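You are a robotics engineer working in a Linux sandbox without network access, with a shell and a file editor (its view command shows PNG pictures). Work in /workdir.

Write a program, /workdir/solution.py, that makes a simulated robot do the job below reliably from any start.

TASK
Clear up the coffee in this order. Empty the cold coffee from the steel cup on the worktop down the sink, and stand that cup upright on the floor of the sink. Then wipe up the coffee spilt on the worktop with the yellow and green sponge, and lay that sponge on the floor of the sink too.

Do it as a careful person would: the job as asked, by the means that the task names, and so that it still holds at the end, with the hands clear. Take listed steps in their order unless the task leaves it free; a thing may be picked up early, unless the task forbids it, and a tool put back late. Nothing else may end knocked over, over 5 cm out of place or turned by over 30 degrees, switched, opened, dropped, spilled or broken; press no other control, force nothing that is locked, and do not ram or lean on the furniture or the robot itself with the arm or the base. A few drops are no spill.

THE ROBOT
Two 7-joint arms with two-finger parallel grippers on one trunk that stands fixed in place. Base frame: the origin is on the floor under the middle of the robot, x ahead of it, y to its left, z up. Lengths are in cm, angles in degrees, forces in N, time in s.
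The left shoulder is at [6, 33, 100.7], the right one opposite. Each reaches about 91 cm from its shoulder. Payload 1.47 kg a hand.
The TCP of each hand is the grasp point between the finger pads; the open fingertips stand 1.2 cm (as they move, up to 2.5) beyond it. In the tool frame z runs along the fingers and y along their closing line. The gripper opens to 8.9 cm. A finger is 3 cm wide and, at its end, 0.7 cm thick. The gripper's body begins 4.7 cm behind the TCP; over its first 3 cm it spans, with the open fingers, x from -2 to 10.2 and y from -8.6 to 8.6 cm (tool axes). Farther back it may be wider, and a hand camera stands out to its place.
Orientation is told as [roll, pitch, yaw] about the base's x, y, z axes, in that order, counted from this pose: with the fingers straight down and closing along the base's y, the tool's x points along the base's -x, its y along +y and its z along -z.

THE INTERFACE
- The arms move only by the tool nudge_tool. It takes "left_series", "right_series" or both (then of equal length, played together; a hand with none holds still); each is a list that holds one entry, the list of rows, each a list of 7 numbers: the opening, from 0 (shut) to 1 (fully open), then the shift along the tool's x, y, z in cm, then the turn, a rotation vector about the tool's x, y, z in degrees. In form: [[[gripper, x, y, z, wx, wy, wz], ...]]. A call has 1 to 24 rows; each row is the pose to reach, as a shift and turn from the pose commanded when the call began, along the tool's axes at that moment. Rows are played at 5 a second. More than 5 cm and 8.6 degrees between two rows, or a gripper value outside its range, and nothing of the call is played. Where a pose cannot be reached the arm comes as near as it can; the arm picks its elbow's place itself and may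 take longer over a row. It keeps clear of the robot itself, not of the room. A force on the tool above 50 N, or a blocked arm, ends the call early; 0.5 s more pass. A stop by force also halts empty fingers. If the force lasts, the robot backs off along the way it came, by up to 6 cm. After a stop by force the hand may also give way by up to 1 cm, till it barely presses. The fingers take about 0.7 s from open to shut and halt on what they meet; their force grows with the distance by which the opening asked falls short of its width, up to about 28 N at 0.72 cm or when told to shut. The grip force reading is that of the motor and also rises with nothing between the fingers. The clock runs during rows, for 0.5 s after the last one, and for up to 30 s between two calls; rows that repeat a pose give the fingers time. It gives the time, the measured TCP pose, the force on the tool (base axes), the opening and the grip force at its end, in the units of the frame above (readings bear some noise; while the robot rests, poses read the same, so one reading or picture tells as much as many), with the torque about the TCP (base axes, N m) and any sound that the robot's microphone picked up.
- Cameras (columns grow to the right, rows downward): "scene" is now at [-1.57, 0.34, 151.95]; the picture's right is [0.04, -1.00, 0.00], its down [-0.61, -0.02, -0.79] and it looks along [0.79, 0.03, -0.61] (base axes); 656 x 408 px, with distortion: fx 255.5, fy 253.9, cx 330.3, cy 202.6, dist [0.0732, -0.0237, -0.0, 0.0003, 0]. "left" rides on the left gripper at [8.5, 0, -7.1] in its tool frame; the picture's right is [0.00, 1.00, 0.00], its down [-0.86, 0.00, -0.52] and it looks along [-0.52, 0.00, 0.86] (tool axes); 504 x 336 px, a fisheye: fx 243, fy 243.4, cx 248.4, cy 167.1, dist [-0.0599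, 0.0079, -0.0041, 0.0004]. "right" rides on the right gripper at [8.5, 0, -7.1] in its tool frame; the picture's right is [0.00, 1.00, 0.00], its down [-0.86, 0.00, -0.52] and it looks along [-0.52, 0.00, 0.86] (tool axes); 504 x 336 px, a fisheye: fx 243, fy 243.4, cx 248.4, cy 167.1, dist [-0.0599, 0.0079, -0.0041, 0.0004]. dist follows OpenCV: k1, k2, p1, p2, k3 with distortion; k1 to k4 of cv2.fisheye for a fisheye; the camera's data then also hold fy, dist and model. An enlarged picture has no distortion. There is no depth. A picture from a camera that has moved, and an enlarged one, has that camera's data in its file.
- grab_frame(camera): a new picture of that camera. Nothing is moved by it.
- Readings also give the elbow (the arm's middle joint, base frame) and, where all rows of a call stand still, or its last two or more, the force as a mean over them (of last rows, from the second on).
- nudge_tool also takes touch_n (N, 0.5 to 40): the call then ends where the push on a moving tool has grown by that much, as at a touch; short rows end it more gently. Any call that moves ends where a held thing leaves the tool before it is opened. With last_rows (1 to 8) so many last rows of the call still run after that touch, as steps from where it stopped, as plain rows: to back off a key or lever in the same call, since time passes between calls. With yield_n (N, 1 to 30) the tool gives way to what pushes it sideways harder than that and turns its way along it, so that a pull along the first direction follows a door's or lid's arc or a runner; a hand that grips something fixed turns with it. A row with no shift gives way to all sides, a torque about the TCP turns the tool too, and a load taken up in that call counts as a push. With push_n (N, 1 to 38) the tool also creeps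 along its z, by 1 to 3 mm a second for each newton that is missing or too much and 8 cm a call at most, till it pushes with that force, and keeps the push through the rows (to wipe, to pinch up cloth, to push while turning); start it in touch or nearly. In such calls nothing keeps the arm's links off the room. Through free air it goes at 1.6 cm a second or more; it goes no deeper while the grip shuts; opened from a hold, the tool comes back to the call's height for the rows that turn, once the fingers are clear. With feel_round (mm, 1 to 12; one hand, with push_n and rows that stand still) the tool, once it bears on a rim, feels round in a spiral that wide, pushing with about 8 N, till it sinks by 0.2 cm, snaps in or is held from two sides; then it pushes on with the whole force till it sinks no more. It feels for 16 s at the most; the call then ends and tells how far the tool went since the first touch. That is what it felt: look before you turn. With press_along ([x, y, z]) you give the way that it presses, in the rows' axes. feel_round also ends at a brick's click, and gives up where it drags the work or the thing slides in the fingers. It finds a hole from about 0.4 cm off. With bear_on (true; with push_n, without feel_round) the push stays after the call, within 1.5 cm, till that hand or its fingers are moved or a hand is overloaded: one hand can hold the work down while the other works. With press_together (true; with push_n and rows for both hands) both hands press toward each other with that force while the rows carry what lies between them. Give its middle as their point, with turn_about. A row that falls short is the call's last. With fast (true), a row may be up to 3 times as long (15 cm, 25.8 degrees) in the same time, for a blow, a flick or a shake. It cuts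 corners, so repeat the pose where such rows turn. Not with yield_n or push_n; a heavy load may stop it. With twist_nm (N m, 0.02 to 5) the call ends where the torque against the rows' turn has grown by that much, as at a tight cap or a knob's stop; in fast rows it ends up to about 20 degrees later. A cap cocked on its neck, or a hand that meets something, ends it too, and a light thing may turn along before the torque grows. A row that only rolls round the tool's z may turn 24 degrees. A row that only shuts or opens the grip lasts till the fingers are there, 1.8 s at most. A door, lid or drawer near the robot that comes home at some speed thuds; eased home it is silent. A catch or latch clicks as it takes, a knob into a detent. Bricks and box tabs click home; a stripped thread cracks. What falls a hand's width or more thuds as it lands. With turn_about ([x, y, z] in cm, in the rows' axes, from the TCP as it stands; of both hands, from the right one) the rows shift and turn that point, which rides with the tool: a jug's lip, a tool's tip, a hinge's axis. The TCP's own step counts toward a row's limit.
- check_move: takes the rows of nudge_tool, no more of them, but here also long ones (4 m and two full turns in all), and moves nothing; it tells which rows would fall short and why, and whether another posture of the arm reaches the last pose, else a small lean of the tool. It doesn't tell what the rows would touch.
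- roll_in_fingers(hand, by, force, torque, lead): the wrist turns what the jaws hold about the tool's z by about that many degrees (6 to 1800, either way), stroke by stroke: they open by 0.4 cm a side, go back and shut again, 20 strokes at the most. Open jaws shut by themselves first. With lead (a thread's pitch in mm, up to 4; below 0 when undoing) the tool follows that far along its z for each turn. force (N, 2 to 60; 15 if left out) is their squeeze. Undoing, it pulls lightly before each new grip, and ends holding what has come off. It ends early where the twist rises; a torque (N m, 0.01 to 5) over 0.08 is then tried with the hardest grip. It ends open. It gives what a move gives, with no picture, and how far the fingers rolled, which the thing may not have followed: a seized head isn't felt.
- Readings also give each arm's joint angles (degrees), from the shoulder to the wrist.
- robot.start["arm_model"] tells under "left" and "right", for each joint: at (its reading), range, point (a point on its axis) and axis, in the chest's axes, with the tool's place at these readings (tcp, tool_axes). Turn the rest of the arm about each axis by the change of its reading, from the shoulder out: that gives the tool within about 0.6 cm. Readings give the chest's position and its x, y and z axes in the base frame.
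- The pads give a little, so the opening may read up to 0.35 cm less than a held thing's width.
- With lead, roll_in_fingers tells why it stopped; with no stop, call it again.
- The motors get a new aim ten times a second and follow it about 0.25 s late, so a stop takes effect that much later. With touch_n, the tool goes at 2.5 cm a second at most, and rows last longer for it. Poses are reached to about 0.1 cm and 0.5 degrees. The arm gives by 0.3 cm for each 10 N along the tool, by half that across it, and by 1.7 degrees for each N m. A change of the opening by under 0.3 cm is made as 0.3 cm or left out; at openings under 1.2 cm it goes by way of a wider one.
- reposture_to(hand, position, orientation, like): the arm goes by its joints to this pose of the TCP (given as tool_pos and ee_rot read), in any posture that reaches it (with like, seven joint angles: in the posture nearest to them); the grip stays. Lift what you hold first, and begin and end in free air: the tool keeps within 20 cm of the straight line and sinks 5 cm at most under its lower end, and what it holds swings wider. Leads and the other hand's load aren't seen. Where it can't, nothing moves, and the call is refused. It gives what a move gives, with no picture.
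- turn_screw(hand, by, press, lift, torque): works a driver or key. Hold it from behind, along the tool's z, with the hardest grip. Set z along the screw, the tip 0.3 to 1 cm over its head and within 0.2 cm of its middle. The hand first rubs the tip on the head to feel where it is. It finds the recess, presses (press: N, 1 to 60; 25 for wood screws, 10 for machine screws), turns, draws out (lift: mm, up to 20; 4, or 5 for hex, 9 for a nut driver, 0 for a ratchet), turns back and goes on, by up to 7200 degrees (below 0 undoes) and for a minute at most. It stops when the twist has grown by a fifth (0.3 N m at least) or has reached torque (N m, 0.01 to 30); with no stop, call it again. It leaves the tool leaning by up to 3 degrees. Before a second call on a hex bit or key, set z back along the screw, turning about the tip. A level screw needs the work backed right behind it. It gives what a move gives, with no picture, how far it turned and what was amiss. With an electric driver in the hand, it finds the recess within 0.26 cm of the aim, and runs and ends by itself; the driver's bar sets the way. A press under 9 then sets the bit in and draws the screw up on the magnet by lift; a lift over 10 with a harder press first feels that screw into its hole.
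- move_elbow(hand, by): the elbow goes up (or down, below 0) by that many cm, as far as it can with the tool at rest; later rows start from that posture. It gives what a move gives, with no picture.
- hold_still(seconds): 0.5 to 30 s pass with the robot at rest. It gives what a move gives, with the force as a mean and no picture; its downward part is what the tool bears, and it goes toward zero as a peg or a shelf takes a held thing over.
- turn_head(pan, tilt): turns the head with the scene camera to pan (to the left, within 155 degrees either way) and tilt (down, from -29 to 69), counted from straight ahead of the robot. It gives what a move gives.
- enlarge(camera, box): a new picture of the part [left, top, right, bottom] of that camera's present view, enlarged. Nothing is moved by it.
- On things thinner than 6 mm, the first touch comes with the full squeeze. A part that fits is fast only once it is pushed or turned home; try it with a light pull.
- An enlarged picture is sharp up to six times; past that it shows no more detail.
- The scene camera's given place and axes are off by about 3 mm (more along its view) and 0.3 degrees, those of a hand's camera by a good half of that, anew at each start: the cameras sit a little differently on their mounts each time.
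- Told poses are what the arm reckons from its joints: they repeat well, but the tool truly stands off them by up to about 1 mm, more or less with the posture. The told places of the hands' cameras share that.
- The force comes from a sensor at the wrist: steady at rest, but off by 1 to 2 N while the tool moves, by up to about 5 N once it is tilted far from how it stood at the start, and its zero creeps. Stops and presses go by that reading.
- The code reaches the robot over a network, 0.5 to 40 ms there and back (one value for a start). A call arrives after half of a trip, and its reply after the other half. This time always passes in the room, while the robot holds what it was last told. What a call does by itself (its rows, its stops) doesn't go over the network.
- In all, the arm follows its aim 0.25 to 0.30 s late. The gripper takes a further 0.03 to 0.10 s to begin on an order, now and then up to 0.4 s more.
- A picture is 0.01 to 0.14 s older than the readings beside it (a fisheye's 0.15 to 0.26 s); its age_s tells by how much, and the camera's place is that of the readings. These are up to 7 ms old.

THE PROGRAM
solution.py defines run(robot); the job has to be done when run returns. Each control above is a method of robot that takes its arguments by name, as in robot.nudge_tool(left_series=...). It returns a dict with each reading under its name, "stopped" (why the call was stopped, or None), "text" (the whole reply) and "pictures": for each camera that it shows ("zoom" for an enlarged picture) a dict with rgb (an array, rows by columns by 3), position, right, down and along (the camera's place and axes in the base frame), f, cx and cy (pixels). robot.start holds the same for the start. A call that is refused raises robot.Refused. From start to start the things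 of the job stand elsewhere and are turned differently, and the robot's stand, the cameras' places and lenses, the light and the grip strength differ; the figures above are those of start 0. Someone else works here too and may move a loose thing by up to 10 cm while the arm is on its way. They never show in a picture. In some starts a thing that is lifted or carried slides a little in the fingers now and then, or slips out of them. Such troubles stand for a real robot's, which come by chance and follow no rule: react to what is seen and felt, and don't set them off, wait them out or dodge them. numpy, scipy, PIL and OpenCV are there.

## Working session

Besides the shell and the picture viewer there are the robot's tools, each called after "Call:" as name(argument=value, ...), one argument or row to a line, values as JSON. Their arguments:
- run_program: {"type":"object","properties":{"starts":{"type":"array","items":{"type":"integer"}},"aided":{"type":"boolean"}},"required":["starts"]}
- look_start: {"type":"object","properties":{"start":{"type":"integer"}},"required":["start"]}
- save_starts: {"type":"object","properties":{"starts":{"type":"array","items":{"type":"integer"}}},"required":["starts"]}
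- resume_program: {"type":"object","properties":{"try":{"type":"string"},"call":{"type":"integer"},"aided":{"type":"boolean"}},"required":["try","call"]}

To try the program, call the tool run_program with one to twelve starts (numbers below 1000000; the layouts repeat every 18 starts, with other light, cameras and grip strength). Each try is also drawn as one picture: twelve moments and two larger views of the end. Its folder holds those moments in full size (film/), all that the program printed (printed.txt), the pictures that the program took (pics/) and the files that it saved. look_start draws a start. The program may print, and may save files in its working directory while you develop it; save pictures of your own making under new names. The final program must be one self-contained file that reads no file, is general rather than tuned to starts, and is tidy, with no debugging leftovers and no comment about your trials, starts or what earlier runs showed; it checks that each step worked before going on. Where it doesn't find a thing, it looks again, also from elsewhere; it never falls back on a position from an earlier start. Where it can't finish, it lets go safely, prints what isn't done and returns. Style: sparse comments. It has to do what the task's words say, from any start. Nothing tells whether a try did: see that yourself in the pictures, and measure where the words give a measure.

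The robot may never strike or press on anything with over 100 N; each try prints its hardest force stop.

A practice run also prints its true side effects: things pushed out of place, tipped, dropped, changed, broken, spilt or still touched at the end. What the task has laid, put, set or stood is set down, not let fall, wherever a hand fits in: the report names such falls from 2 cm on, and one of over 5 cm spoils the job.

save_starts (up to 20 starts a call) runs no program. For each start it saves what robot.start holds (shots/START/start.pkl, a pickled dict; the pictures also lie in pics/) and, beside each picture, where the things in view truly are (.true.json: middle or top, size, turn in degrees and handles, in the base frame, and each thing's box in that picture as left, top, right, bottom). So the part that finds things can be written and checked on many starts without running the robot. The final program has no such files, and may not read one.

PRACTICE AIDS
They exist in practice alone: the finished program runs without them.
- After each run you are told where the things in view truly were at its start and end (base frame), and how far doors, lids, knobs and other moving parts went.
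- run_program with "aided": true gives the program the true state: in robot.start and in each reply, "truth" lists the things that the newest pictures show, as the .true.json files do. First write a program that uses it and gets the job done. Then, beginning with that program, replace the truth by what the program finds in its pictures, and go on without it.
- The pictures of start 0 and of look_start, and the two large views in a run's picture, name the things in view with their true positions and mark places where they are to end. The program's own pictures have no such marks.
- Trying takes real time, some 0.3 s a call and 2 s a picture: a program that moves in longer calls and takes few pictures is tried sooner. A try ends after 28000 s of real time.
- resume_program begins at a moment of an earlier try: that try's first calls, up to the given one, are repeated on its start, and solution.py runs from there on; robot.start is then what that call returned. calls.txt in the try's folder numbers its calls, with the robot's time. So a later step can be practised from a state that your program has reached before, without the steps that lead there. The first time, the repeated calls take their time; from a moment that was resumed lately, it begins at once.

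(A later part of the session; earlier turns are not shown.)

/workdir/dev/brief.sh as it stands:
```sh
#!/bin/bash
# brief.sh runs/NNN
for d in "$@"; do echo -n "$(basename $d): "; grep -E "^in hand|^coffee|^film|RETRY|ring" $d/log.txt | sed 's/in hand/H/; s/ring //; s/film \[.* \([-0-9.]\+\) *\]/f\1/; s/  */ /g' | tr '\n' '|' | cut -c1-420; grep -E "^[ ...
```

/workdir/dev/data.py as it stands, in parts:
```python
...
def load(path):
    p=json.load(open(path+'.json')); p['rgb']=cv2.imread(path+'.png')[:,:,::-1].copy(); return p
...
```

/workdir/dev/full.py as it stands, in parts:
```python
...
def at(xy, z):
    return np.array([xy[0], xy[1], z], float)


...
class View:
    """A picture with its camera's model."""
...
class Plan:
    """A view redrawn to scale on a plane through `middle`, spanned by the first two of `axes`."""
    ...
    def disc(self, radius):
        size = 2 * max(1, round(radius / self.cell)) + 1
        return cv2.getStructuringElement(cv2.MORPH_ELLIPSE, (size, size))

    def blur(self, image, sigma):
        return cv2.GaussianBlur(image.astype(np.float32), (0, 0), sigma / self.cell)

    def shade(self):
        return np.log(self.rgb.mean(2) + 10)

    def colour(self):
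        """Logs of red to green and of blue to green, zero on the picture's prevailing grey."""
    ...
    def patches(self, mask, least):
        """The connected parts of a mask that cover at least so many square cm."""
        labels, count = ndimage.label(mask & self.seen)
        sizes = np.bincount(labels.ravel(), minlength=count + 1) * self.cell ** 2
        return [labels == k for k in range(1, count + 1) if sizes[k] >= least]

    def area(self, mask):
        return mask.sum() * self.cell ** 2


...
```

```bash
cd /workdir/dev; ./brief.sh ../runs/012_*; for s in 0 1 2 3 4 5 6 7 8 9 10 11 12 13 14 15 16 17; do python3 - <<EOF
import json,glob
f=glob.glob('/workdir/shots/$s/pics/*scene*.true.json')
t=json.load(open(f[0]))
t=t if isinstance(t,list) else t.get('things',t)
print($s,[ (x.get('name'),x.get('middle')) for x in t if x.get('name') in ('steel cup','sponge')][:3])
EOF
done
```

```text
012_start100:  0.84| 0.82| 0.64|H [-0.1 0.1 -1.6 32. ] 0.37|H [ 0.1 0.1 -2.2 29. ] 0.34| 0.83|coffee 0.0 [-4.9 3. 77.7]|f0.072|f0.021|
   grip 7.08/27.1 .. 7.08/25.8
012_start101:  0.82| 0.67| 0.57|H [ 0. -0.1 -2.1 31. ] 0.39|H [ 0. 0. -2.2 30. ] 0.34| 0.85|coffee 0.0 [-5. 3. 77.7]|f0.068|f0.018|
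   grip 7.33/24.2 .. 7.33/24.0
012_start102:  0.87| 0.79| 0.61| 0.79| 0.64| 0.63|H [ 0.3 0. -2.1 30. ] 0.36|H [ 0. 0.1 -2.2 29. ] 0.31| 0.83|coffee 0.0 [-5.2 3. 77.7]|f0.049|f0.018|
   grip 7.05/27.4 .. 6.75/25.8
012_start103:  0.82| 0.78| 0.6|H [ 0.3 -0.1 -2.6 28. ] 0.37|H [ 0.3 0.2 -3. 25. ] 0.3| 0.86|coffee 0.0 [-5.2 3.2 77.7]|f0.073|f0.018|
   grip 7.28/24.4 .. 7.08/24.4
012_start104:  0.81| 0.8| 0.63|H [-0.3 0.1 -2.4 27. ] 0.35|H [-0.4 0. -2.9 16. ] 0.32| 0.79|coffee 0.0 [-5.2 3.4 77.7]|f0.049|f0.018|
   grip 7.24/26.2 .. 6.77/24.6
012_start105:  0.81| 0.84| 0.59|H [ 0.2 0.1 -2.8 23. ] 0.36|H [ 0.1 -0.1 -2.7 22. ] 0.32| 0.84|coffee 0.0 [-5.1 2.9 77.7]|f0.065|f0.022|
   grip 6.97/22.3 .. 6.88/19.7
012_start106:  0.86| 0.82| 0.64|H [-0.3 -0.2 -1.8 32. ] 0.36|H [ 0.2 -0.2 -2.4 31. ] 0.33| 0.8|coffee 0.0 [-4.9 2.9 77.7]|f0.072|f0.017|
   grip 7.41/27.1 .. 7.41/25.9
012_start107:  0.86| 0.84| 0.66|H [ 0.6 0. -2.3 31. ] 0.4|H [ 0.4 0.1 -2.3 30. ] 0.35| 0.83|coffee 0.0 [-5.2 2.8 77.7]|f0.062|f0.021|
   grip 7.16/20.0 .. 7.21/20.1
012_start108:  0.85| 0.82| 0.66|H [ 0.3 -0.2 -2.8 25. ] 0.32|H [ 0. -0.2 -2.4 23. ] 0.35| 0.84|coffee 0.0 [-4.5 3. 77.7]|f0.061|f0.021|
   grip 6.87/27.3 .. 6.81/24.9
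012_start109:  0.74| 0.61| 0.62|H [ 0. 0.1 -2.2 20. ] 0.34|H [-0.1 0.1 -2.1 20. ] 0.34| 0.86|coffee 0.0 [-4.9 3.1 77.7]|f0.073|f0.019|
   grip 7.0/24.1 .. 6.87/21.8
012_start110:  0.74| 0.82| 0.69| 0.81| 0.63| 0.61|H [-0.7 0.2 -1.1 34. ] 0.35|H [-0.3 0.2 -2. 29. ] 0.34| 0.86|coffee 0.0 [-5.4 3.1 77.7]|f0.069|f0.019|
   grip 6.96/23.6 .. 6.88/20.8
012_start111:  0.85| 0.78| 0.72| 0.74| 0.7| 0.6|H [-0.1 0.2 -2.1 31. ] 0.37|H [-0.1 0. -2.2 30. ] 0.35| 0.85|coffee 0.0 [-5. 3.2 77.7]|f0.06|f0.02|
   grip 7.19/26.8 .. 7.19/26.8
0 [('steel cup', None), ('sponge', None)]
1 [('steel cup', None), ('sponge', None)]
2 [('steel cup', None), ('sponge', None)]
3 [('steel cup', None), ('sponge', None)]
4 [('steel cup', None), ('sponge', None)]
5 [('steel cup', None), ('sponge', None)]
6 [('steel cup', None), ('sponge', None)]
7 [('steel cup', None), ('sponge', None)]
8 [('steel cup', None), ('sponge', None)]
9 [('steel cup', None), ('sponge', None)]
10 [('steel cup', None), ('sponge', None)]
11 [('steel cup', None), ('sponge', None)]
12 [('steel cup', None), ('sponge', None)]
13 [('steel cup', None), ('sponge', None)]
14 [('steel cup', None), ('sponge', None)]
15 [('steel cup', None), ('sponge', None)]
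16 [('steel cup', None), ('sponge', None)]
17 [('steel cup', None), ('sponge', None)]
```

View /workdir/runs/012_start110/film.png

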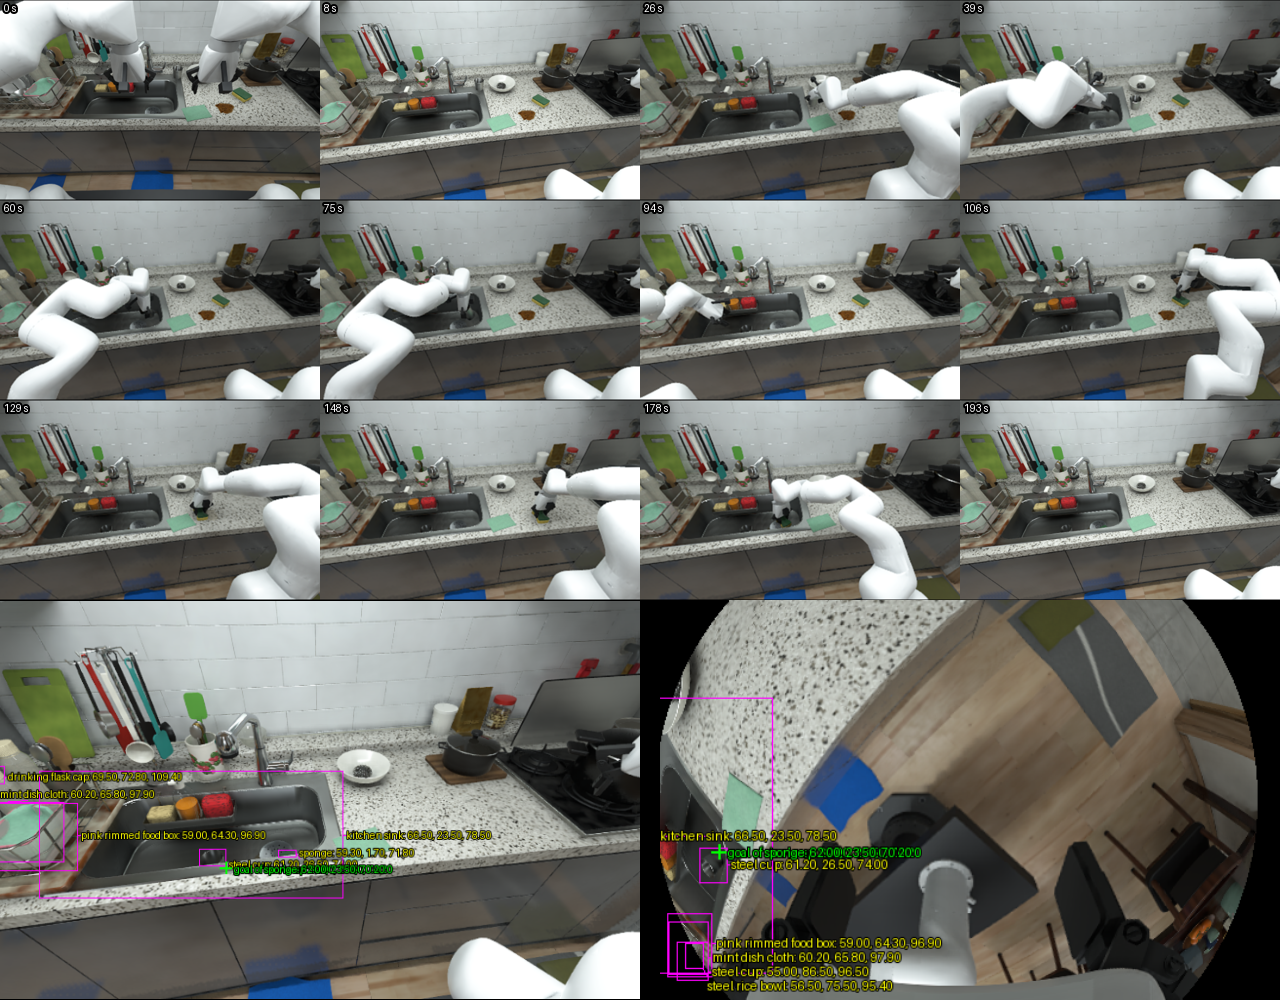

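```bash
cd /workdir; ls runs/012_start110; head -c 1500 runs/012_start110/printed.txt; echo; cat runs/012_start110/log.txt | cut -c1-190 | head -130
```

```text
calls.txt
film
film.png
log.txt
pics
printed.txt
solution.py
All done.

3.5 r swing [ 29. -59. 120.] [-48 -28   0 107   0  91  -4] F [0.  0.2 0. ] o 8.88 0.0  
6.9 l swing [ 29.  59. 120.] [-48 -28   0 108   1  91  -4] F [-0.2  0.   0.2] o 8.88 0.1  
sink 0.69 [66.2 23.4] 0.0
cups [array([ 87. , -12. ,  95.5]), array([67.2, -5.7, 95.5]), array([ 47.7, -33.6,  95.5])]
10.2 r swing [ 46.2 -38.5 113. ] [ -9 -30  -2 125   7  64 -23] F [0.6 0.1 0. ] o 8.88 0.1  
13.4 r 12  [ 77.7 -14.6 105. ] [ 7 27 10 86 -8 28  5] F [1.1 0.1 0. ] o 8.88 0.1  
  ring 0.74
  seen 0 [ 87.2 -11.7  95.5]
14.9 r 3  [ 83.3 -12.7  98.3] [ 10  43   8  70 -10  27   6] F [1.3 0.1 0.1] o 8.88 0.0  
  ring 0.82
  seen 1 [ 87.1 -11.7  95.5]
18.3 r 13 {'touch_n': 4} [ 87.2 -11.8  93.7] [ 11  57   7  54 -10  29   4] F [0.9 0.2 0.2] o 8.88 0.1  
  ring 0.69
  seen 2 [ 87.2 -11.7  95.5]
20.6 r 1  [ 87.1 -11.8  93.6] [ 11  57   8  54 -10  29   4] F [1.  0.1 1.6] o 7.16 24.6  
21.7 r 3  [ 87.1 -11.8  95.5] [11 56  8 53 -9 32  4] F [ 1.3  0.1 -1.4] o 7.16 23.9  
25.8 r 17  [ 66.1 -18.5  95.5] [  1  11  12 125  -6   4   2] F [ 1.3 -0.1 -1.1] o 6.76 24.6  
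26.8 r 2  [ 64.3 -19.6  95.5] [  3   7   9 130  -8   3   7] F [ 1.   0.2 -1.1] o 6.76 24.9  
29.4 r 16 {'touch_n': 3} [ 64.3 -19.7  93.4] [  6  10   6 130 -11  -1  10] F [ 1.4 -0.1  0.3] o 6.76 24.3 STOP stopped in row 11 (right hand): the force on the tool changed by as much as was
30.6 r 1  [ 64.3 -19.6  93.4] [  6  10   6 130 -11  -1  10] F [1.2 0.1 0.2] o 8.84 0.1  
32.4 r 6  [ 55.4 -21.7 104. ] [  4 -18  10 141   8  17  -6] F [1.3 0.4 0.1] o 8.84 0.0  
34.5 r 7  [ 46.2 -38.6 113.1] [ -2 -30  -7 125   4  64 -20] F [ 0.7 -0.1  0. ] o 8.84 0.0  
36.2 r swing [ 29. -59. 120.] [-49 -28   0 108   1  91  -4] F [ 0.   0.5 -0.4] o 8.84 0.2  
38.8 l swing [ 42.2   2.3 113. ] [ 39 -26   3 129  -8  43  16] F [ 0.1 -0.1 -0.1] o 8.88 0.0  
41.0 l 8  [ 60.1 -15.7 105.1] [39 29  4 75 -3 46  1] F [ 0.1 -0.1  0.8] o 8.88 0.1  
  ring 0.81
  seen 0 [ 64.1 -19.6  95.5]
42.5 l 3  [ 62.8 -18.4  98.2] [40 40  4 70 -4 41  2] F [-0.1 -0.1  0.1] o 8.88 0.1  
  ring 0.63
  seen 1 [ 64.  -19.4  95.5]
45.4 l 11 {'touch_n': 4} [ 64.7 -20.1  93.6] [40 49  4 62 -4 39  2] F [0.1 0.  0.6] o 8.88 0.0  
  ring 0.61
  seen 2 [ 64.1 -19.3  95.5]
47.1 l 1  [ 64.8 -20.1  93.6] [40 49  4 62 -4 39  2] F [-0.5  0.6  2.3] o 6.96 23.6  
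48.3 l 3  [ 64.7 -20.1  95.6] [40 48  4 61 -4 42  2] F [ 0.1 -0.3 -1.1] o 6.88 21.8  
52.1 l 16  [60.2  0.4 95.4] [ 26  15   5 113   3  23  -7] F [ 0.1 -0.3 -1. ] o 6.88 21.4  
53.7 l 5  [60.3  0.4 91.1] [ 26  19   5 115   2  16  -7] F [ 0.  -0.1 -0.7] o 6.88 21.9  
56.9 l 13  [60.2  0.4 91. ] [ 46  33 -17  83   2  62  67] F [ 0.1 -0.3 -0.9] o 6.88 22.1  
60.0 l 13  [60.2  0.4 91. ] [ 50  37 -26  78  16  68 132] F [-0.2  0.1 -1.3] o 6.88 21.4  
63.4 l 14  [62.2 -0.6 86.2] [ 29  29  -4 104  67  32  82] F [ 0.2 -0.4 -0.6] o 6.88 21.8  
66.8 l 14  [65.3 -0.6 91. ] [  8  35   8 106 111  59  35] F [ 0.2 -0.6 -0.8] o 6.88 20.5  
in hand [-0.7  0.2 -1.1 34. ] 0.35
75.1 l 17  [60.2  0.4 91. ] [ 45  37 -19  77  10  69 103] F [-0.2  0.2 -0.6] o 6.88 20.6  
79.2 l 17  [60.2  0.4 91. ] [ 25  19   6 115   1  17  -5] F [ 0.2  0.2 -0.4] o 6.88 21.1  
81.5 l 9  [61.5 25.4 88. ] [ -20   22   21  110   30   49 -102] F [-0.5 -0.1 -0.1] o 6.88 21.3  
in hand [-0.3  0.2 -2.  29. ] 0.34
84.0 l 1  [61.5 25.4 88. ] [ -20   21   20  110   29   49 -100] F [-0.2 -0.1 -0.5] o 6.88 20.8  
88.3 l 19 {'touch_n': 6} [61.4 25.4 78.7] [ -19   32   21  112   30   38 -106] F [ 0.1 -0.1 -0.6] o 6.88 21.0  
91.3 l 19 {'touch_n': 3} [61.4 25.4 75.9] [ -19   36   21  111   30   35 -108] F [0.1 0.1 0. ] o 6.88 20.8 STOP stopped in row 12 (left hand): the force on the tool changed by as much as was
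92.3 l 1  [61.4 25.4 75.9] [ -19   36   21  111   30   35 -108] F [0.  0.1 0. ] o 8.88 0.1  
94.2 l 7  [60.  33.7 91. ] [ -28   18   19  108   28   58 -106] F [ 0.  -0.6  0.1] o 8.88 0.0  
  ring 0.86
coffee 0.0 [-5.4  3.1 77.7]
95.4 l 2  [59.6 35.9 95. ] [ -30   15   18  105   27   65 -106] F [-0.2 -0.3  0.2] o 8.88 0.2  
97.2 l 6  [ 47.2  35.8 110. ] [ -34  -12   12  111   31   88 -105] F [-0.1  0.   0.1] o 8.88 0.0  
99.9 l swing [ 29.  59. 120.] [-49 -28   0 107   1  91  -4] F [-0.1 -0.2  0.2] o 8.88 0.0  
spills [(array([ 50.5, -43. ]), array([ 58.3, -33. ]))]
sponge [ 64.2 -50.4  88.   29.4]
101.8 r swing [ 46.2 -38.6 113. ] [ -9 -30  -2 125   7  64 -23] F [ 1.  -0.1 -0.6] o 8.84 0.1  
104.6 r 7  [ 61.9 -49.6 102.7] [-10  11  -8  97   2  60 -47] F [ 0.1 -0.3 -0.4] o 8.84 0.1  
  seen 0 [ 64.8 -50.4  88.   29.2]
106.0 r 3  [ 64.8 -50.3  95.8] [-11  29  -7  79   3  72 -48] F [-0.1 -0.4 -0.1] o 8.84 0.0  
  seen 1 [ 64.9 -50.3  88.   28.9]
108.7 r 10 {'touch_n': 4} [ 64.9 -50.3  91.2] [-11  31  -7  84   4  66 -48] F [-0.2 -0.3 -0.2] o 8.84 0.1  
  seen 2 [ 64.9 -50.3  88.   28.4]
109.9 r 1  [ 65.  -50.4  91.5] [-11  31  -7  84   4  66 -48] F [-0.4 -0.5  3.6] o 4.28 8.9  
111.7 r 2  [ 65.  -50.4  93. ] [-11  31  -7  82   4  68 -48] F [ 0.  -0.3 -0.2] o 4.24 7.0  
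113.3 r 5  [ 52.9 -45.   93.1] [ -4   5 -10 118   1  57 -15] F [-0.2 -0.1 -0.5] o 4.84 5.7  
115.3 r 12 {'touch_n': 4} [ 53.  -45.   91.8] [ -4   6 -10 119   1  55 -15] F [ 0.  -0.3  1.4] o 4.28 7.6 STOP stopped in row 8 (right hand): the force on the tool changed by as much as was 
119.9 r 20 {'push_n': 7} [ 53.1 -32.7  91.1] [  4   4  -3 122   0  54   1] F [-0.3 -4.2  6.7] o 4.32 9.3  
124.1 r 18 {'push_n': 7} [ 53.1 -43.5  91.1] [ -4   6  -9 119   2  55 -15] F [-0.3  3.4  6.6] o 4.32 8.6  
129.1 r 22 {'push_n': 7} [ 55.9 -33.1  91. ] [  4   9  -4 116   0  55   0] F [ 0.  -4.6  7.4] o 4.32 9.5  
133.1 r 17 {'push_n': 7} [ 55.9 -43.4  91. ] [ -4  11  -8 114   2  56 -14] F [-0.3  3.9  7.3] o 4.32 9.8  
134.5 r 4  [ 54.2 -53.4  93. ] [-11  13 -13 108   3  61 -25] F [ 0.  -0.7 -0.4] o 4.24 7.6  
film [-0.003  0.015  0.041  0.059  0.069]
135.7 r 3  [ 52.1 -45.8  93.1] [ -6   4 -10 119   0  58 -15] F [-0.1 -0.4 -0.7] o 4.24 7.2  
137.8 r 12 {'touch_n': 4} [ 52.2 -45.9  91.7] [ -6   5 -10 120   1  55 -16] F [-0.5 -0.3  1.3] o 4.28 8.3 STOP stopped in row 8 (right hand): the force on the tool changed by as much as was 
143.0 r 23 {'push_n': 7} [ 52.2 -31.7  91.1] [  3   2  -2 124   0  54   2] F [ 0.1 -4.   6.5] o 4.32 8.8  
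147.8 r 21 {'push_n': 7} [ 52.1 -44.4  91. ] [ -5   5  -9 121   1  54 -15] F [0.3 3.6 6.6] o 4.32 9.3  
153.2 r 24 {'push_n': 7} [ 54.7 -32.1  91.1] [  3   7  -2 119   0  55   2] F [-0.2 -4.1  6.4] o 4.32 9.2  
157.8 r 20 {'push_n': 7} [ 54.8 -44.3  91. ] [ -6  10  -8 115   2  56 -15] F [0.  3.8 7.2] o 4.32 9.2  
163.1 r 24 {'push_n': 7} [ 57.2 -32.1  91. ] [  4  11  -3 112   0  56   2] F [ 0.  -4.5  6.9] o 4.32 8.8  
167.7 r 20 {'push_n': 7} [ 57.2 -44.2  91. ] [ -6  14  -8 109   2  57 -14] F [-0.2  3.4  6.6] o 4.32 9.8  
169.1 r 4  [ 54.1 -53.4  93. ] [-12  12 -12 108   3  60 -25] F [ 0.  -0.3 -0.4] o 4.24 7.4  
film [-0.004  0.     0.006  0.009  0.019]
172.2 r 12  [ 57.4 -14.6  93.6] [ 13  16   7 102  -2  62   2] F [ 0.1 -0.7 -0.4] o 4.24 7.3  
173.8 r 5  [59.6  1.9 94. ] [25 36 12 72 -7 73  7] F [ 0.1 -0.9 -0.2] o 4.24 7.3  
177.9 r 18 {'touch_n': 6} [59.6  1.9 85.2] [25 40 11 80 -8 61  8] F [-0.4 -0.5 -0.4] o 4.24 7.3  
182.2 r 18 {'touch_n': 6} [59.6  2.  76.3] [26 48 10 82 -9 51  8] F [ 0.1 -0.3 -0.4] o 4.24 7.4  
184.8 r 19 {'touch_n': 3} [59.6  2.  74. ] [ 26  50  10  82 -10  48   8] F [-0.1 -0.6  0.9] o 4.28 8.3 STOP stopped in row 11 (right hand): the force on the tool changed by as much as was as
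186.0 r 1  [59.6  2.  73.9] [ 26  50  10  82 -10  49   8] F [-0.4 -0.4 -0.3] o 8.88 0.0  
188.0 r 7  [59.5  1.9 91. ] [25 37 11 75 -7 69  7] F [-0.2 -0.6 -0.6] o 8.88 0.1  
189.2 r 2  [59.5  1.9 95. ] [26 36 12 70 -7 74  7] F [-0.5 -0.3  0. ] o 8.88 0.0  
191.0 r 6  [ 47.2   1.8 109.9] [28 14 15 79 -3 88 12] F [-0.1 -1.  -0.6] o 8.88 0.1  
193.4 r swing [ 28.9 -59.  120. ] [-48 -28   0 108   0  91  -4] F [ 0.2 -0.2 -0.3] o 8.88 0.1  
```

```bash
cd /workdir; for d in runs/008_* runs/009_* runs/01[012]_*; do echo -n "$(basename $d) "; grep -E "^cups|^sponge|seen 0" $d/log.txt | sed 's/array//g; s/  */ /g' | awk '/^cups/{split($0,a,"\\]\\)"); printf "%s] ",a[1]; next} {printf "%s ",$0}' | cut -c1-220; echo; done
```

```text
008_start40 cups [([63.8, -7.9, 95.5]  seen 0 [63.8 -8. 95.5] sponge [ 67. -50. 88. 98.7]  seen 0 [ 67.5 -50.4 88. 98. ] 

008_start41 cups [([ 67.1, -25.9, 95.5]  seen 0 [ 68. -26.7 95.5]  seen 0 [ 64.3 -14.2 95.5] sponge [ 69.9 -42.4 88. 56.6]  seen 0 [ 71.6 -43.7 88. 56.7] 

008_start42 cups [([64.7, -8.6, 95.5]  seen 0 [65.3 -8.3 95.5] sponge [ 67.6 -36.8 88. 114.9]  seen 0 [ 67.9 -37.1 88. 113.7] 

008_start45 cups [([ 65.7, -14.7, 95.5]  seen 0 [ 65.8 -14.8 95.5] sponge [ 64.8 -51.9 88. 146. ]  seen 0 [ 65.5 -52.2 88. -33.7] 

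008_start55 cups [([ 68.2, -14.2, 95.5]  seen 0 [ 69. -14.3 95.5] sponge [ 58.5 -52.1 88. 164.7]  seen 0 [ 59.4 -52.5 88. -14.7] 

008_start56 cups [([ 87.3, -12. , 95.5]  seen 0 [ 87.2 -11.9 95.5]  seen 0 [ 63.8 -19.3 95.5] sponge [ 64. -50. 88. 28.6]  seen 0 [ 65. -50.8 88. 29.1] 

009_start54 cups [([ 63.7, -21.5, 95.5]  seen 0 [ 63.2 -22.3 95.5] sponge [ 56.7 -50.7 88. 137.5]  seen 0 [ 56.6 -51.3 88. 136.7] 

009_start57 cups [([ 70.7, -19.1, 95.5]  seen 0 [ 71.1 -18.9 95.5]  seen 0 [ 69.3 -14.5 95.5] sponge [ 66. -52.9 88. 78.7]  seen 0 [ 66.8 -53.2 88. 78.7] 

009_start61 cups [([ 69.3, -26.8, 95.5]  seen 0 [ 68.9 -26.9 95.5]  seen 0 [ 64.7 -19.2 95.5] sponge [ 62.9 -51.7 88. 168.7]  seen 0 [ 63.1 -52.4 88. -12.8] 

009_start62 cups [([ 67.9, -33.1, 95.5]  seen 0 [ 68.9 -33.3 95.5]  seen 0 [ 63.4 -19.6 95.5] sponge [ 56.9 -56.6 88. 95.9]  seen 0 [ 57.8 -57.4 88. 96.1] 

009_start64 cups [([ 65.5, -21.9, 95.5]  seen 0 [ 64.5 -21.5 95.5] sponge [ 46.5 -44.8 88. 72.5]  seen 0 [ 46.2 -44.9 88. 72.9] 

009_start65 cups [([ 65.5, -18.2, 95.5]  seen 0 [ 66. -18. 95.5] sponge [ 60.4 -50.6 88. 167.2]  seen 0 [ 61.4 -50.7 88. -12. ] 

009_start67 cups [([ 69.2, -14.5, 95.5]  seen 0 [ 68.5 -14.4 95.5] sponge [ 67.2 -38.1 88. 18.8]  seen 0 [ 67.4 -37.9 88. 18.4] 

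009_start68 cups [([ 66.5, -15.9, 95.5]  seen 0 [ 66.6 -16.6 95.5] sponge [ 61.6 -54.3 88. 80.9]  seen 0 [ 61.7 -55. 88. 80.5] 

009_start69 cups [([ 63.5, -15.5, 95.5]  seen 0 [ 64.4 -15.7 95.5] sponge [ 51.9 -42. 88. 124.3]  seen 0 [ 53.2 -42.3 88. 124.1] 

009_start70 cups [([ 59.6, -16.1, 95.5]  seen 0 [ 59.7 -16.8 95.5] sponge [ 61.7 -33.7 88. 175.4]  seen 0 [ 62.4 -34.2 88. -4. ] 

009_start71 cups [([ 61.7, -18.4, 95.5]  seen 0 [ 61.9 -18.7 95.5] sponge [ 47.2 -46.5 88. 50. ]  seen 0 [ 48. -47.2 88. 49.8] 

010_start56 cups [([ 87.3, -12. , 95.5]  seen 0 [ 87.2 -11.9 95.5]  seen 0 [ 63.8 -19.3 95.5] sponge [ 64. -50. 88. 29.1]  seen 0 [ 64.8 -50.6 88. 29.4] 

010_start65 cups [([ 65.5, -18.2, 95.5]  seen 0 [ 65.9 -17.7 95.5] sponge [ 60.5 -50.6 88. 167.2]  seen 0 [ 61.4 -50.8 88. -12.3] 

010_start72 cups [([ 64.1, -21.9, 95.5]  seen 0 [ 63.8 -22.2 95.5] sponge [ 57.1 -51. 88. 137.3]  seen 0 [ 56.7 -51.6 88. 137. ] 

010_start74 cups [([ 87.6, -11.3, 95.5]  seen 0 [ 87.2 -11.7 95.5]  seen 0 [ 64.4 -19.3 95.5] sponge [ 64.8 -49.9 88. 29.7]  seen 0 [ 64.7 -50.3 88. 29.1] 

011_start56 cups [([ 87.3, -12. , 95.5]  seen 0 [ 87. -11.8 95.5]  seen 0 [ 63.6 -19.2 95.5] sponge [ 64. -50. 88. 29.1]  seen 0 [ 64.6 -50.4 88. 29.4] 

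011_start72 cups [([ 64.1, -21.9, 95.5]  seen 0 [ 63.6 -22.3 95.5] sponge [ 57.2 -51.1 88. 137.1]  seen 0 [ 56.7 -51.7 88. 136.7] 

011_start75 cups [([ 71.7, -19.1, 95.5]  seen 0 [ 71.1 -19.1 95.5]  seen 0 [ 70.3 -14.8 95.5] sponge [ 66.9 -53. 88. 79.1]  seen 0 [ 67.1 -53.4 88. 79.4] 

011_start76 cups [([64.1, -7.9, 95.5]  seen 0 [64.3 -8.6 95.5] sponge [ 67.7 -50.3 88. 99.2]  seen 0 [ 67.5 -50.4 88. 98.1] 

011_start77 cups [([ 67.4, -26.7, 95.5]  seen 0 [ 67.8 -26.4 95.5]  seen 0 [ 64.8 -14.7 95.5]  seen 0 [61.1 31.1 77.7] sponge [ 70.3 -43.5 88. 56.9]  seen 0 [ 71.2 -43.9 88. 56.3] 

011_start78 cups [([64.6, -8.3, 95.5]  seen 0 [65.3 -8.7 95.5] sponge [ 67.4 -36.6 88. 114.9]  seen 0 [ 67.9 -37.1 88. 114.8] 

011_start79 cups [([ 68.3, -26.7, 95.5]  seen 0 [ 68.9 -26.9 95.5]  seen 0 [ 63.7 -19.4 95.5] sponge [ 61.7 -51.4 88. 167.9]  seen 0 [ 63. -52.4 88. -12.2] 

011_start80 cups [([ 68.9, -32.7, 95.5]  seen 0 [ 68.6 -33.2 95.5]  seen 0 [ 64.7 -19.2 95.5] sponge [ 57.7 -56.4 88. 96. ]  seen 0 [ 57.6 -57.3 88. 96. ] 

011_start81 cups [([ 66. , -14.7, 95.5]  seen 0 [ 65.8 -15. 95.5] sponge [ 65.4 -52. 88. 146. ]  seen 0 [ 65.8 -52.1 88. -33.7] 

011_start82 cups [([ 65.1, -21.7, 95.5]  seen 0 [ 65. -21.6 95.5] sponge [ 46.3 -44.6 88. 72.9]  seen 0 [ 46.5 -44.6 88. 72.3] 

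011_start84 cups [([ 72.1, -25.9, 95.5]  seen 0 [ 72.7 -25.9 95.5]  seen 0 [ 64.9 -19.5 95.5] sponge [ 76. -48. 88. 118.]  seen 0 [ 76.7 -48.1 88. 117.5]  seen 0 [ 68.1 -46.1 88. 117.6] 

011_start85 cups [([ 69.3, -14.4, 95.5]  seen 0 [ 69. -14.8 95.5] sponge [ 67.1 -38.1 88. 18.4]  seen 0 [ 67.6 -38.2 88. 18.4] 

012_start100 cups [([ 64.4, -21.1, 95.5]  seen 0 [ 64.8 -21.4 95.5] sponge [ 45.9 -44. 88. 72.9]  seen 0 [ 46.2 -44.5 88. 72.8] 

012_start101 cups [([ 65.9, -17.9, 95.5]  seen 0 [ 65.8 -17.9 95.5] sponge [ 61.2 -50.8 88. 167.3]  seen 0 [ 61.3 -50.9 88. -12.5] 

012_start102 cups [([ 73. , -26.1, 95.5]  seen 0 [ 72.3 -25.5 95.5]  seen 0 [ 66.1 -19.5 95.5] sponge [ 76.7 -48.2 88. 117.8]  seen 0 [ 76.7 -48.3 88. 117.6]  seen 0 [ 76.7 -48.3 88. 117.6]  seen 0 [ 67.5 -46.5 88. 117.5] 

012_start103 cups [([ 68.4, -14.4, 95.5]  seen 0 [ 68.8 -14.2 95.5] sponge [ 66.4 -37.9 88. 19.1]  seen 0 [ 67.4 -38. 88. 18.4] 

012_start104 cups [([ 66.5, -16.8, 95.5]  seen 0 [ 66.4 -16.8 95.5] sponge [ 61.7 -55.5 88. 80.9]  seen 0 [ 61.8 -55.3 88. 80.5] 

012_start105 cups [([ 64.6, -15.6, 95.5]  seen 0 [ 64.4 -15.6 95.5] sponge [ 53.1 -42.3 88. 124.4]  seen 0 [ 53. -42.4 88. 124.7] 

012_start106 cups [([ 59.9, -16.5, 95.5]  seen 0 [ 59.8 -16.4 95.5] sponge [ 62. -34.5 88. 175.2]  seen 0 [ 62.6 -34.5 88. -4.4] 

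012_start107 cups [([ 61.8, -18.9, 95.5]  seen 0 [ 61.9 -18.9 95.5] sponge [ 47.3 -46.8 88. 49.8]  seen 0 [ 47.9 -47.4 88. 50.7] 

012_start108 cups [([ 63.2, -22.1, 95.5]  seen 0 [ 63.8 -21.9 95.5] sponge [ 56.1 -51.1 88. 136.6]  seen 0 [ 57. -51.6 88. 137.1] 

012_start109 cups [([ 68. , -14. , 95.5]  seen 0 [ 68.5 -14.3 95.5] sponge [ 57.7 -51.6 88. 164.2]  seen 0 [ 59.5 -52.5 88. -14.9] 

012_start110 cups [([ 87. , -12. , 95.5]  seen 0 [ 87.2 -11.7 95.5]  seen 0 [ 64.1 -19.6 95.5] sponge [ 64.2 -50.4 88. 29.4]  seen 0 [ 64.8 -50.4 88. 29.2] 

012_start111 cups [([ 71.4, -18.8, 95.5]  seen 0 [ 71. -19. 95.5]  seen 0 [ 69.6 -14.7 95.5] sponge [ 67. -53.1 88. 79.6]  seen 0 [ 66.8 -53.2 88. 79.2] 
```

```bash
cd /workdir; grep -A28 "^sponge" runs/012_start102/log.txt | cut -c1-200; echo; grep -B3 -A40 "^cups" runs/011_start77/log.txt | cut -c1-200 | sed -n 14,44p; head -70 runs/012_start101/calls.txt | cut -c1-110
```

```text
sponge [ 76.7 -48.2  88.  117.8]
100.6 r swing [ 51.9 -38.5 113. ] [ -8 -19  -2 116   8  62 -22] F [-0.7 -0.1  0. ] o 8.88 0.1  
105.2 r 16  [ 72.2 -47.2 102.8] [ -11   23   -2   84    1   50 -131] F [-0.7 -0.4  0. ] o 8.88 0.1  
  seen 0 [ 76.7 -48.3  88.  117.6]
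107.3 r 3  [ 75.8 -48.3  96.1] [ -12   45   -2   55    1   70 -130] F [ 0.2 -0.3 -0.4] o 8.88 0.0  
  seen 1 [ 76.8 -48.5  88.  117.8]
111.0 r 11 {'touch_n': 4} [ 76.8 -48.4  91. ] [ -12   49   -1   57    1   64 -130] F [-0.5 -0.4 -0.1] o 8.88 0.1  
  seen 2 None
112.8 r 5  [ 74.8 -48.  102.6] [ -12   45    0   45    0   80 -130] F [ 0.  -0.3 -0.3] o 8.88 0.1  
114.6 r 2  [ 72.2 -47.5 102.6] [ -12   24    0   84    0   51 -130] F [-0.2 -0.5 -0.4] o 8.88 0.0  
  seen 0 [ 76.7 -48.3  88.  117.6]
116.7 r 3  [ 75.9 -48.2  96.1] [ -12   45    0   55    0   69 -130] F [ 0.4 -0.7  0.4] o 8.88 0.0  
  seen 1 [ 76.7 -48.6  88.  117.5]
120.4 r 11 {'touch_n': 4} [ 76.7 -48.6  91. ] [ -12   49    0   57    0   64 -130] F [-0.2 -0.1  0.1] o 8.88 0.0  
  seen 2 [ 76.7 -48.6  88.  116.6]
121.7 r 1  [ 76.8 -48.6  91.3] [ -13   50    0   56    0   65 -130] F [0.  0.5 2.7] o 4.16 9.2  
122.7 r 2  [ 76.8 -48.6  92.9] [ -13   49    0   54    0   68 -130] F [ 0.3 -0.6 -0.6] o 4.24 7.6  
124.2 r 5  [ 67.5 -46.5  92.9] [ -11   26   -2   92    1   53 -131] F [ 0.4 -0.4 -0.4] o 4.24 8.3  
126.4 r 15 {'touch_n': 3} [ 67.6 -46.5  91.4] [ -11   26   -2   93    1   51 -131] F [-0.2 -0.4  1.7] o 4.16 8.4 STOP stopped in row 8 (right hand): the force on the tool changed by as much as was ask
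127.6 r 1  [ 67.6 -46.6  91.4] [ -11   26   -2   93    1   51 -131] F [-0.1 -0.5 -0.1] o 8.83 0.0  
129.2 r 5  [ 65.6 -46.1 102.5] [ -11   19   -2   86    1   66 -130] F [ 0.  -0.4 -0.4] o 8.83 0.0  
130.0 r 1  [ 65.2 -46.1 102.7] [ -11   16   -2   91    0   61 -130] F [-0.3 -0.2  0. ] o 8.83 0.1  
  seen 0 [ 67.5 -46.5  88.  117.5]
132.0 r 3  [ 67.6 -46.4  96. ] [ -12   33   -1   72    1   75 -130] F [ 0.  -0.4 -0.3] o 8.83 0.0  
  seen 1 [ 67.5 -46.5  88.  118. ]
134.7 r 10 {'touch_n': 4} [ 67.5 -46.5  91.1] [ -12   34   -1   78    1   67 -130] F [ 0.6 -0.8  0. ] o 8.83 0.0  
  seen 2 [ 67.6 -46.6  88.  117.8]
136.2 r 1  [ 67.6 -46.6  91.5] [ -12   34   -1   79    0   67 -130] F [ 0.1 -0.1  3.8] o 4.24 8.9  
137.9 r 2  [ 67.5 -46.6  93. ] [ -12   33   -1   77    0   70 -130] F [-0.2 -0.6 -0.5] o 4.21 7.5  

  seen 2 [ 67.6 -26.4  95.5]
18.6 r 1  [ 67.7 -26.5  93.5] [  1  18   5 107  -3  36   2] F [-0.2 -0.2  0.6] o 7.28 27.4  
19.8 r 3  [ 67.6 -26.5  95.5] [  1  16   5 106  -3  38   2] F [-0.4  0.3 -0.8] o 7.28 27.8  
22.4 r 10  [ 64.2 -14.8  95.6] [  8  14  10 108  -5  38   3] F [ 0.2 -0.6  2.9] o 6.8 27.5  
23.5 r 16 {'touch_n': 3} [ 64.2 -14.8  95.6] [  8  14  10 108  -5  38   3] F [-0.7 -0.3  1.4] o 6.8 27.5 STOP stopped in row 3 (right hand): the force on the tool changed by as much as was asked; the 
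24.8 r 16 {'touch_n': 6} [ 64.2 -14.8  95.6] [  8  14  10 108  -5  38   3] F [-0.1 -0.1  1.1] o 6.8 27.5 STOP stopped in row 4 (right hand): the force on the tool changed by as much as was asked; the 
25.8 r 1  [ 64.2 -14.8  95.6] [  8  14  10 108  -5  38   3] F [-0.5  0.4  0.3] o 8.88 0.1  
27.4 r 4  [ 61.2 -15.7 104. ] [  7   5  11 106  -2  49   1] F [-0.1  0.6  0.3] o 8.88 0.0  
29.6 r 8  [ 46.3 -33.8 113. ] [  0 -31  -2 126   4  64 -14] F [-0.5 -0.3 -0.1] o 8.88 0.1  
31.4 r swing [ 28.9 -59.  120. ] [-49 -28   0 108   1  91  -4] F [ 0.  -0.1  0.2] o 8.88 0.1  
33.8 l swing [ 42.2   7.1 113. ] [ 35 -32   2 134  -4  44   9] F [0.3 0.5 0.3] o 8.88 0.0  
36.0 l 8  [ 59.8 -11.3 105.1] [36 22  4 86 -2 42  1] F [-0.5  0.4  1.1] o 8.88 0.1  
  ring 0.83
  seen 0 [ 64.8 -14.7  95.5]
37.5 l 3  [ 63.4 -13.6  98.2] [37 33  3 80 -3 36  2] F [-0.2  0.4  0.2] o 8.88 0.0  
  ring 0.81
  seen 1 [ 64.7 -14.6  95.5]
40.5 l 11 {'touch_n': 4} [ 65.6 -15.2  93.7] [37 42  3 74 -3 34  2] F [-0.4  0.9  0.3] o 8.88 0.1  
  ring 0.63
  seen 2 [ 64.7 -14.5  95.5]
42.4 l 1  [ 65.6 -15.2  93.6] [37 42  3 74 -3 34  2] F [-0.2  0.3  0.8] o 7.15 27.0  
43.6 l 3  [ 65.5 -15.2  95.6] [37 41  3 72 -3 37  2] F [-0.1  0.5 -1.3] o 7.15 27.5  
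47.4 l 16  [60.2  5.2 95.6] [ 20  10   6 118   8  22 -15] F [ 0.1  0.3 -0.8] o 7.04 24.3  
49.0 l 5  [60.2  5.2 91. ] [ 20  15   7 121   9  15 -16] F [-0.3  0.6 -0.8] o 7.04 24.4  
52.2 l 13  [60.2  5.2 91.1] [ 42  28 -16  91   0  59  64] F [-0.3  0.1 -0.8] o 7.04 23.8  
55.4 l 13  [60.2  5.2 91. ] [ 46  32 -25  86  14  65 128] F [-0.2  0.7 -1. ] o 7.04 24.1  
58.8 l 14  [62.3  4.2 86.2] [ 25  26  -4 108  67  34  78] F [-0.1  0.5 -0.7] o 6.85 26.7  
62.2 l 14  [65.2  4.2 90.9] [  5  33   6 109 108  63  35] F [-0.9  0.4 -0.3] o 6.85 26.6  
in hand [-0.3  0.1 -2.3  6. ] 0.27
69.9 l 17  [60.2  5.2 91.1] [ 42  31 -18  85   9  66  99] F [-0.4  0.1  0.4] o 6.85 27.1  
73.9 l 17  [60.2  5.2 90.9] [ 19  15   8 120   8  15 -16] F [-0.8  0.3  0. ] o 6.85 27.4  
1 3.4 s reposture_to
2 6.8 s reposture_to
3 8.0 s turn_head
4 8.0 s grab_frame
5 8.3 s enlarge
6 10.9 s reposture_to
7 14.0 s nudge_tool
8 14.0 s grab_frame
9 15.4 s nudge_tool
10 15.4 s grab_frame
11 19.1 s nudge_tool
12 19.1 s grab_frame
13 20.8 s nudge_tool
14 22.0 s nudge_tool
15 23.5 s nudge_tool
16 27.0 s nudge_tool
17 28.6 s nudge_tool
18 31.7 s nudge_tool
19 34.8 s nudge_tool
20 38.2 s nudge_tool
21 41.6 s nudge_tool
22 44.1 s hold_still
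23 44.1 s grab_frame
24 49.5 s nudge_tool
25 53.4 s nudge_tool
26 55.8 s nudge_tool
27 55.8 s grab_frame
28 58.0 s nudge_tool
29 62.3 s nudge_tool
30 65.5 s nudge_tool
31 66.4 s nudge_tool
32 68.5 s nudge_tool
33 68.5 s grab_frame
34 69.6 s nudge_tool
35 71.5 s nudge_tool
36 74.3 s reposture_to
37 74.3 s enlarge
38 74.4 s enlarge
39 76.3 s reposture_to
40 79.0 s nudge_tool
41 79.0 s grab_frame
42 80.2 s nudge_tool
43 80.3 s grab_frame
44 83.6 s nudge_tool
45 83.6 s grab_frame
46 84.8 s nudge_tool
47 85.7 s nudge_tool
48 87.2 s nudge_tool
49 89.3 s nudge_tool
50 93.8 s nudge_tool
51 98.0 s nudge_tool
52 102.9 s nudge_tool
53 107.0 s nudge_tool
54 108.3 s nudge_tool
55 108.3 s enlarge
56 108.4 s grab_frame
57 109.6 s nudge_tool
58 111.6 s nudge_tool
59 116.7 s nudge_tool
60 121.5 s nudge_tool
61 126.8 s nudge_tool
62 131.3 s nudge_tool
63 136.6 s nudge_tool
64 141.2 s nudge_tool
65 142.5 s nudge_tool
66 142.5 s enlarge
67 142.6 s grab_frame
68 145.5 s nudge_tool
69 147.4 s nudge_tool
70 151.5 s nudge_tool
```

```bash
cd /workdir; ls runs/012_start102/pics | grep right | grep png; cat dev/data.py; cat dev/replay.py
```

```text
000_right.png
010_right.png
012_right.png
014_right.png
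072_right.png
074_right.png
077_right.png
080_right.png
082_right.png
085_right.png
094_right.png
096_right.png
099_right.png
113_right.png
127_right.png
137_right.png
import sys, json, glob, os, cv2, numpy as np
def load(path):
    p=json.load(open(path+'.json')); p['rgb']=cv2.imread(path+'.png')[:,:,::-1].copy(); return p
def truth(s):
    T={}
    for c in ['scene','left','right']:
        for t in json.load(open(f'/workdir/shots/{s%18}/pics/000_{c}.true.json'))['things']:
            if 'centre' in t: T[t['name']]=t
    return T
def pics(d, kind=''):
    return [f[:-4] for f in sorted(glob.glob(d+'/pics/*.png')) if kind in os.path.basename(f)]
S6=[2,3,4,6,8,9,10,12,19,31,33,35]
np.set_printoptions(precision=2,suppress=True,linewidth=200)
from viz import *
import re
s=pickle.load(open('/workdir/shots/0/start.pkl','rb')); K={'l':Kin(s,'left'),'r':Kin(s,'right')}
from data import truth
def replay(d,lim=2.5):
    st=int(d.rstrip('/').split('start')[-1]); sx,sy=truth(st)['kitchen sink']['centre'][:2]
    last={}; out=[]
    for l in open(d+'/log.txt'):
        m=re.match(r'([\d.]+) ([lr]) (\S+).*?\[([^\]]*)\] \[([^\]]*)\] F',l)
        if not m: continue
        h=m[2]; q=np.array(m[5].split(),float)
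        if h in last:
            best=(99,'')
            ts=np.linspace(0,1,15) if m[3]=='swing' else [1.]
            for t in ts:
                o=clear(spheres(K[h],last[h]+(q-last[h])*t),sx,sy); o={k:v for k,v in o.items() if k!='finger/top' and not (k=='knuckle/top' and v>1.5)}
                k=min(o,key=o.get)
                if o[k]<best[0]: best=(o[k],k)
            if best[0]<lim: out.append(f'{m[1]}{h}:{m[3]}:{best[1]}={best[0]:.1f}')
        last[h]=q
    print(st,' '.join(out))
if __name__=='__main__':
    for d in sys.argv[1:]: replay(d)
```

```bash
cd /workdir/dev; cat > t12.py <<'EOF'
from data import *
import full as S
d='/workdir/runs/012_start102/pics/'
rows=[]
for n in ('077_right','085_right'):
    v=S.View(load(d+n))
    near=np.array([76.8,-48.5,88,117.8])
    plan=S.Plan(v,S.at(near,88+3.2),18,0.12)
    red,blue=plan.colour(); shade=plan.blur(plan.shade(),.15)
    green=(red<-0.16)&(blue<-0.07); dark=shade<np.median(shade[plan.seen])-.15
    for name,mask in (('gd',green&dark),('g',green)):
        for patch in plan.patches(cv2.morphologyEx(mask.astype(np.uint8), cv2.MORPH_OPEN, plan.disc(0.4)) > 0, 10):
            m,sz,h=cv2.minAreaRect(plan.points[patch][:, :2].astype(np.float32)); print(n,name,np.round(m,1),np.round(sz,1),plan.area(patch)/sz[0]/sz[1])
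    a=cv2.resize(v.rgb,(450,301)).astype(np.uint8)
    b=plan.rgb.astype(np.uint8)[::-1,::-1]
    c=np.dstack([green*255,(green&dark)*255,plan.seen*80]).astype(np.uint8)[::-1,::-1]
    rows.append(np.hstack([a,b,c]))
cv2.imwrite('v/a.png',np.vstack(rows)[:,:,::-1])
EOF
python3 t12.py
```

```text
077_right gd [ 77.  -48.9] [ 7.  10.7] 0.9669489578395234
077_right g [ 77.  -48.9] [ 7.  10.7] 0.9669489578395234
085_right gd [ 76.8 -48.7] [ 6.8 10.4] 0.960810102573017
085_right g [ 76.8 -48.7] [ 6.8 10.4] 0.960810102573017
```

View /workdir/dev/v/a.png

```text
The path /workdir/dev/v/a.png does not exist. Please provide a valid path.
```

```bash
cd /workdir/dev; mkdir -p v; ls v | head; python3 t12.py; ls -la v/a.png ../v/a.png 2>&1
```

```text
077_right gd [ 77.  -48.9] [ 7.  10.7] 0.9669489578395234
077_right g [ 77.  -48.9] [ 7.  10.7] 0.9669489578395234
085_right gd [ 76.8 -48.7] [ 6.8 10.4] 0.960810102573017
085_right g [ 76.8 -48.7] [ 6.8 10.4] 0.960810102573017
-rw-r--r-- 1 agent agent 2190531 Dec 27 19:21 ../v/a.png
-rw-r--r-- 1 agent agent  696714 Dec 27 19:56 v/a.png
```

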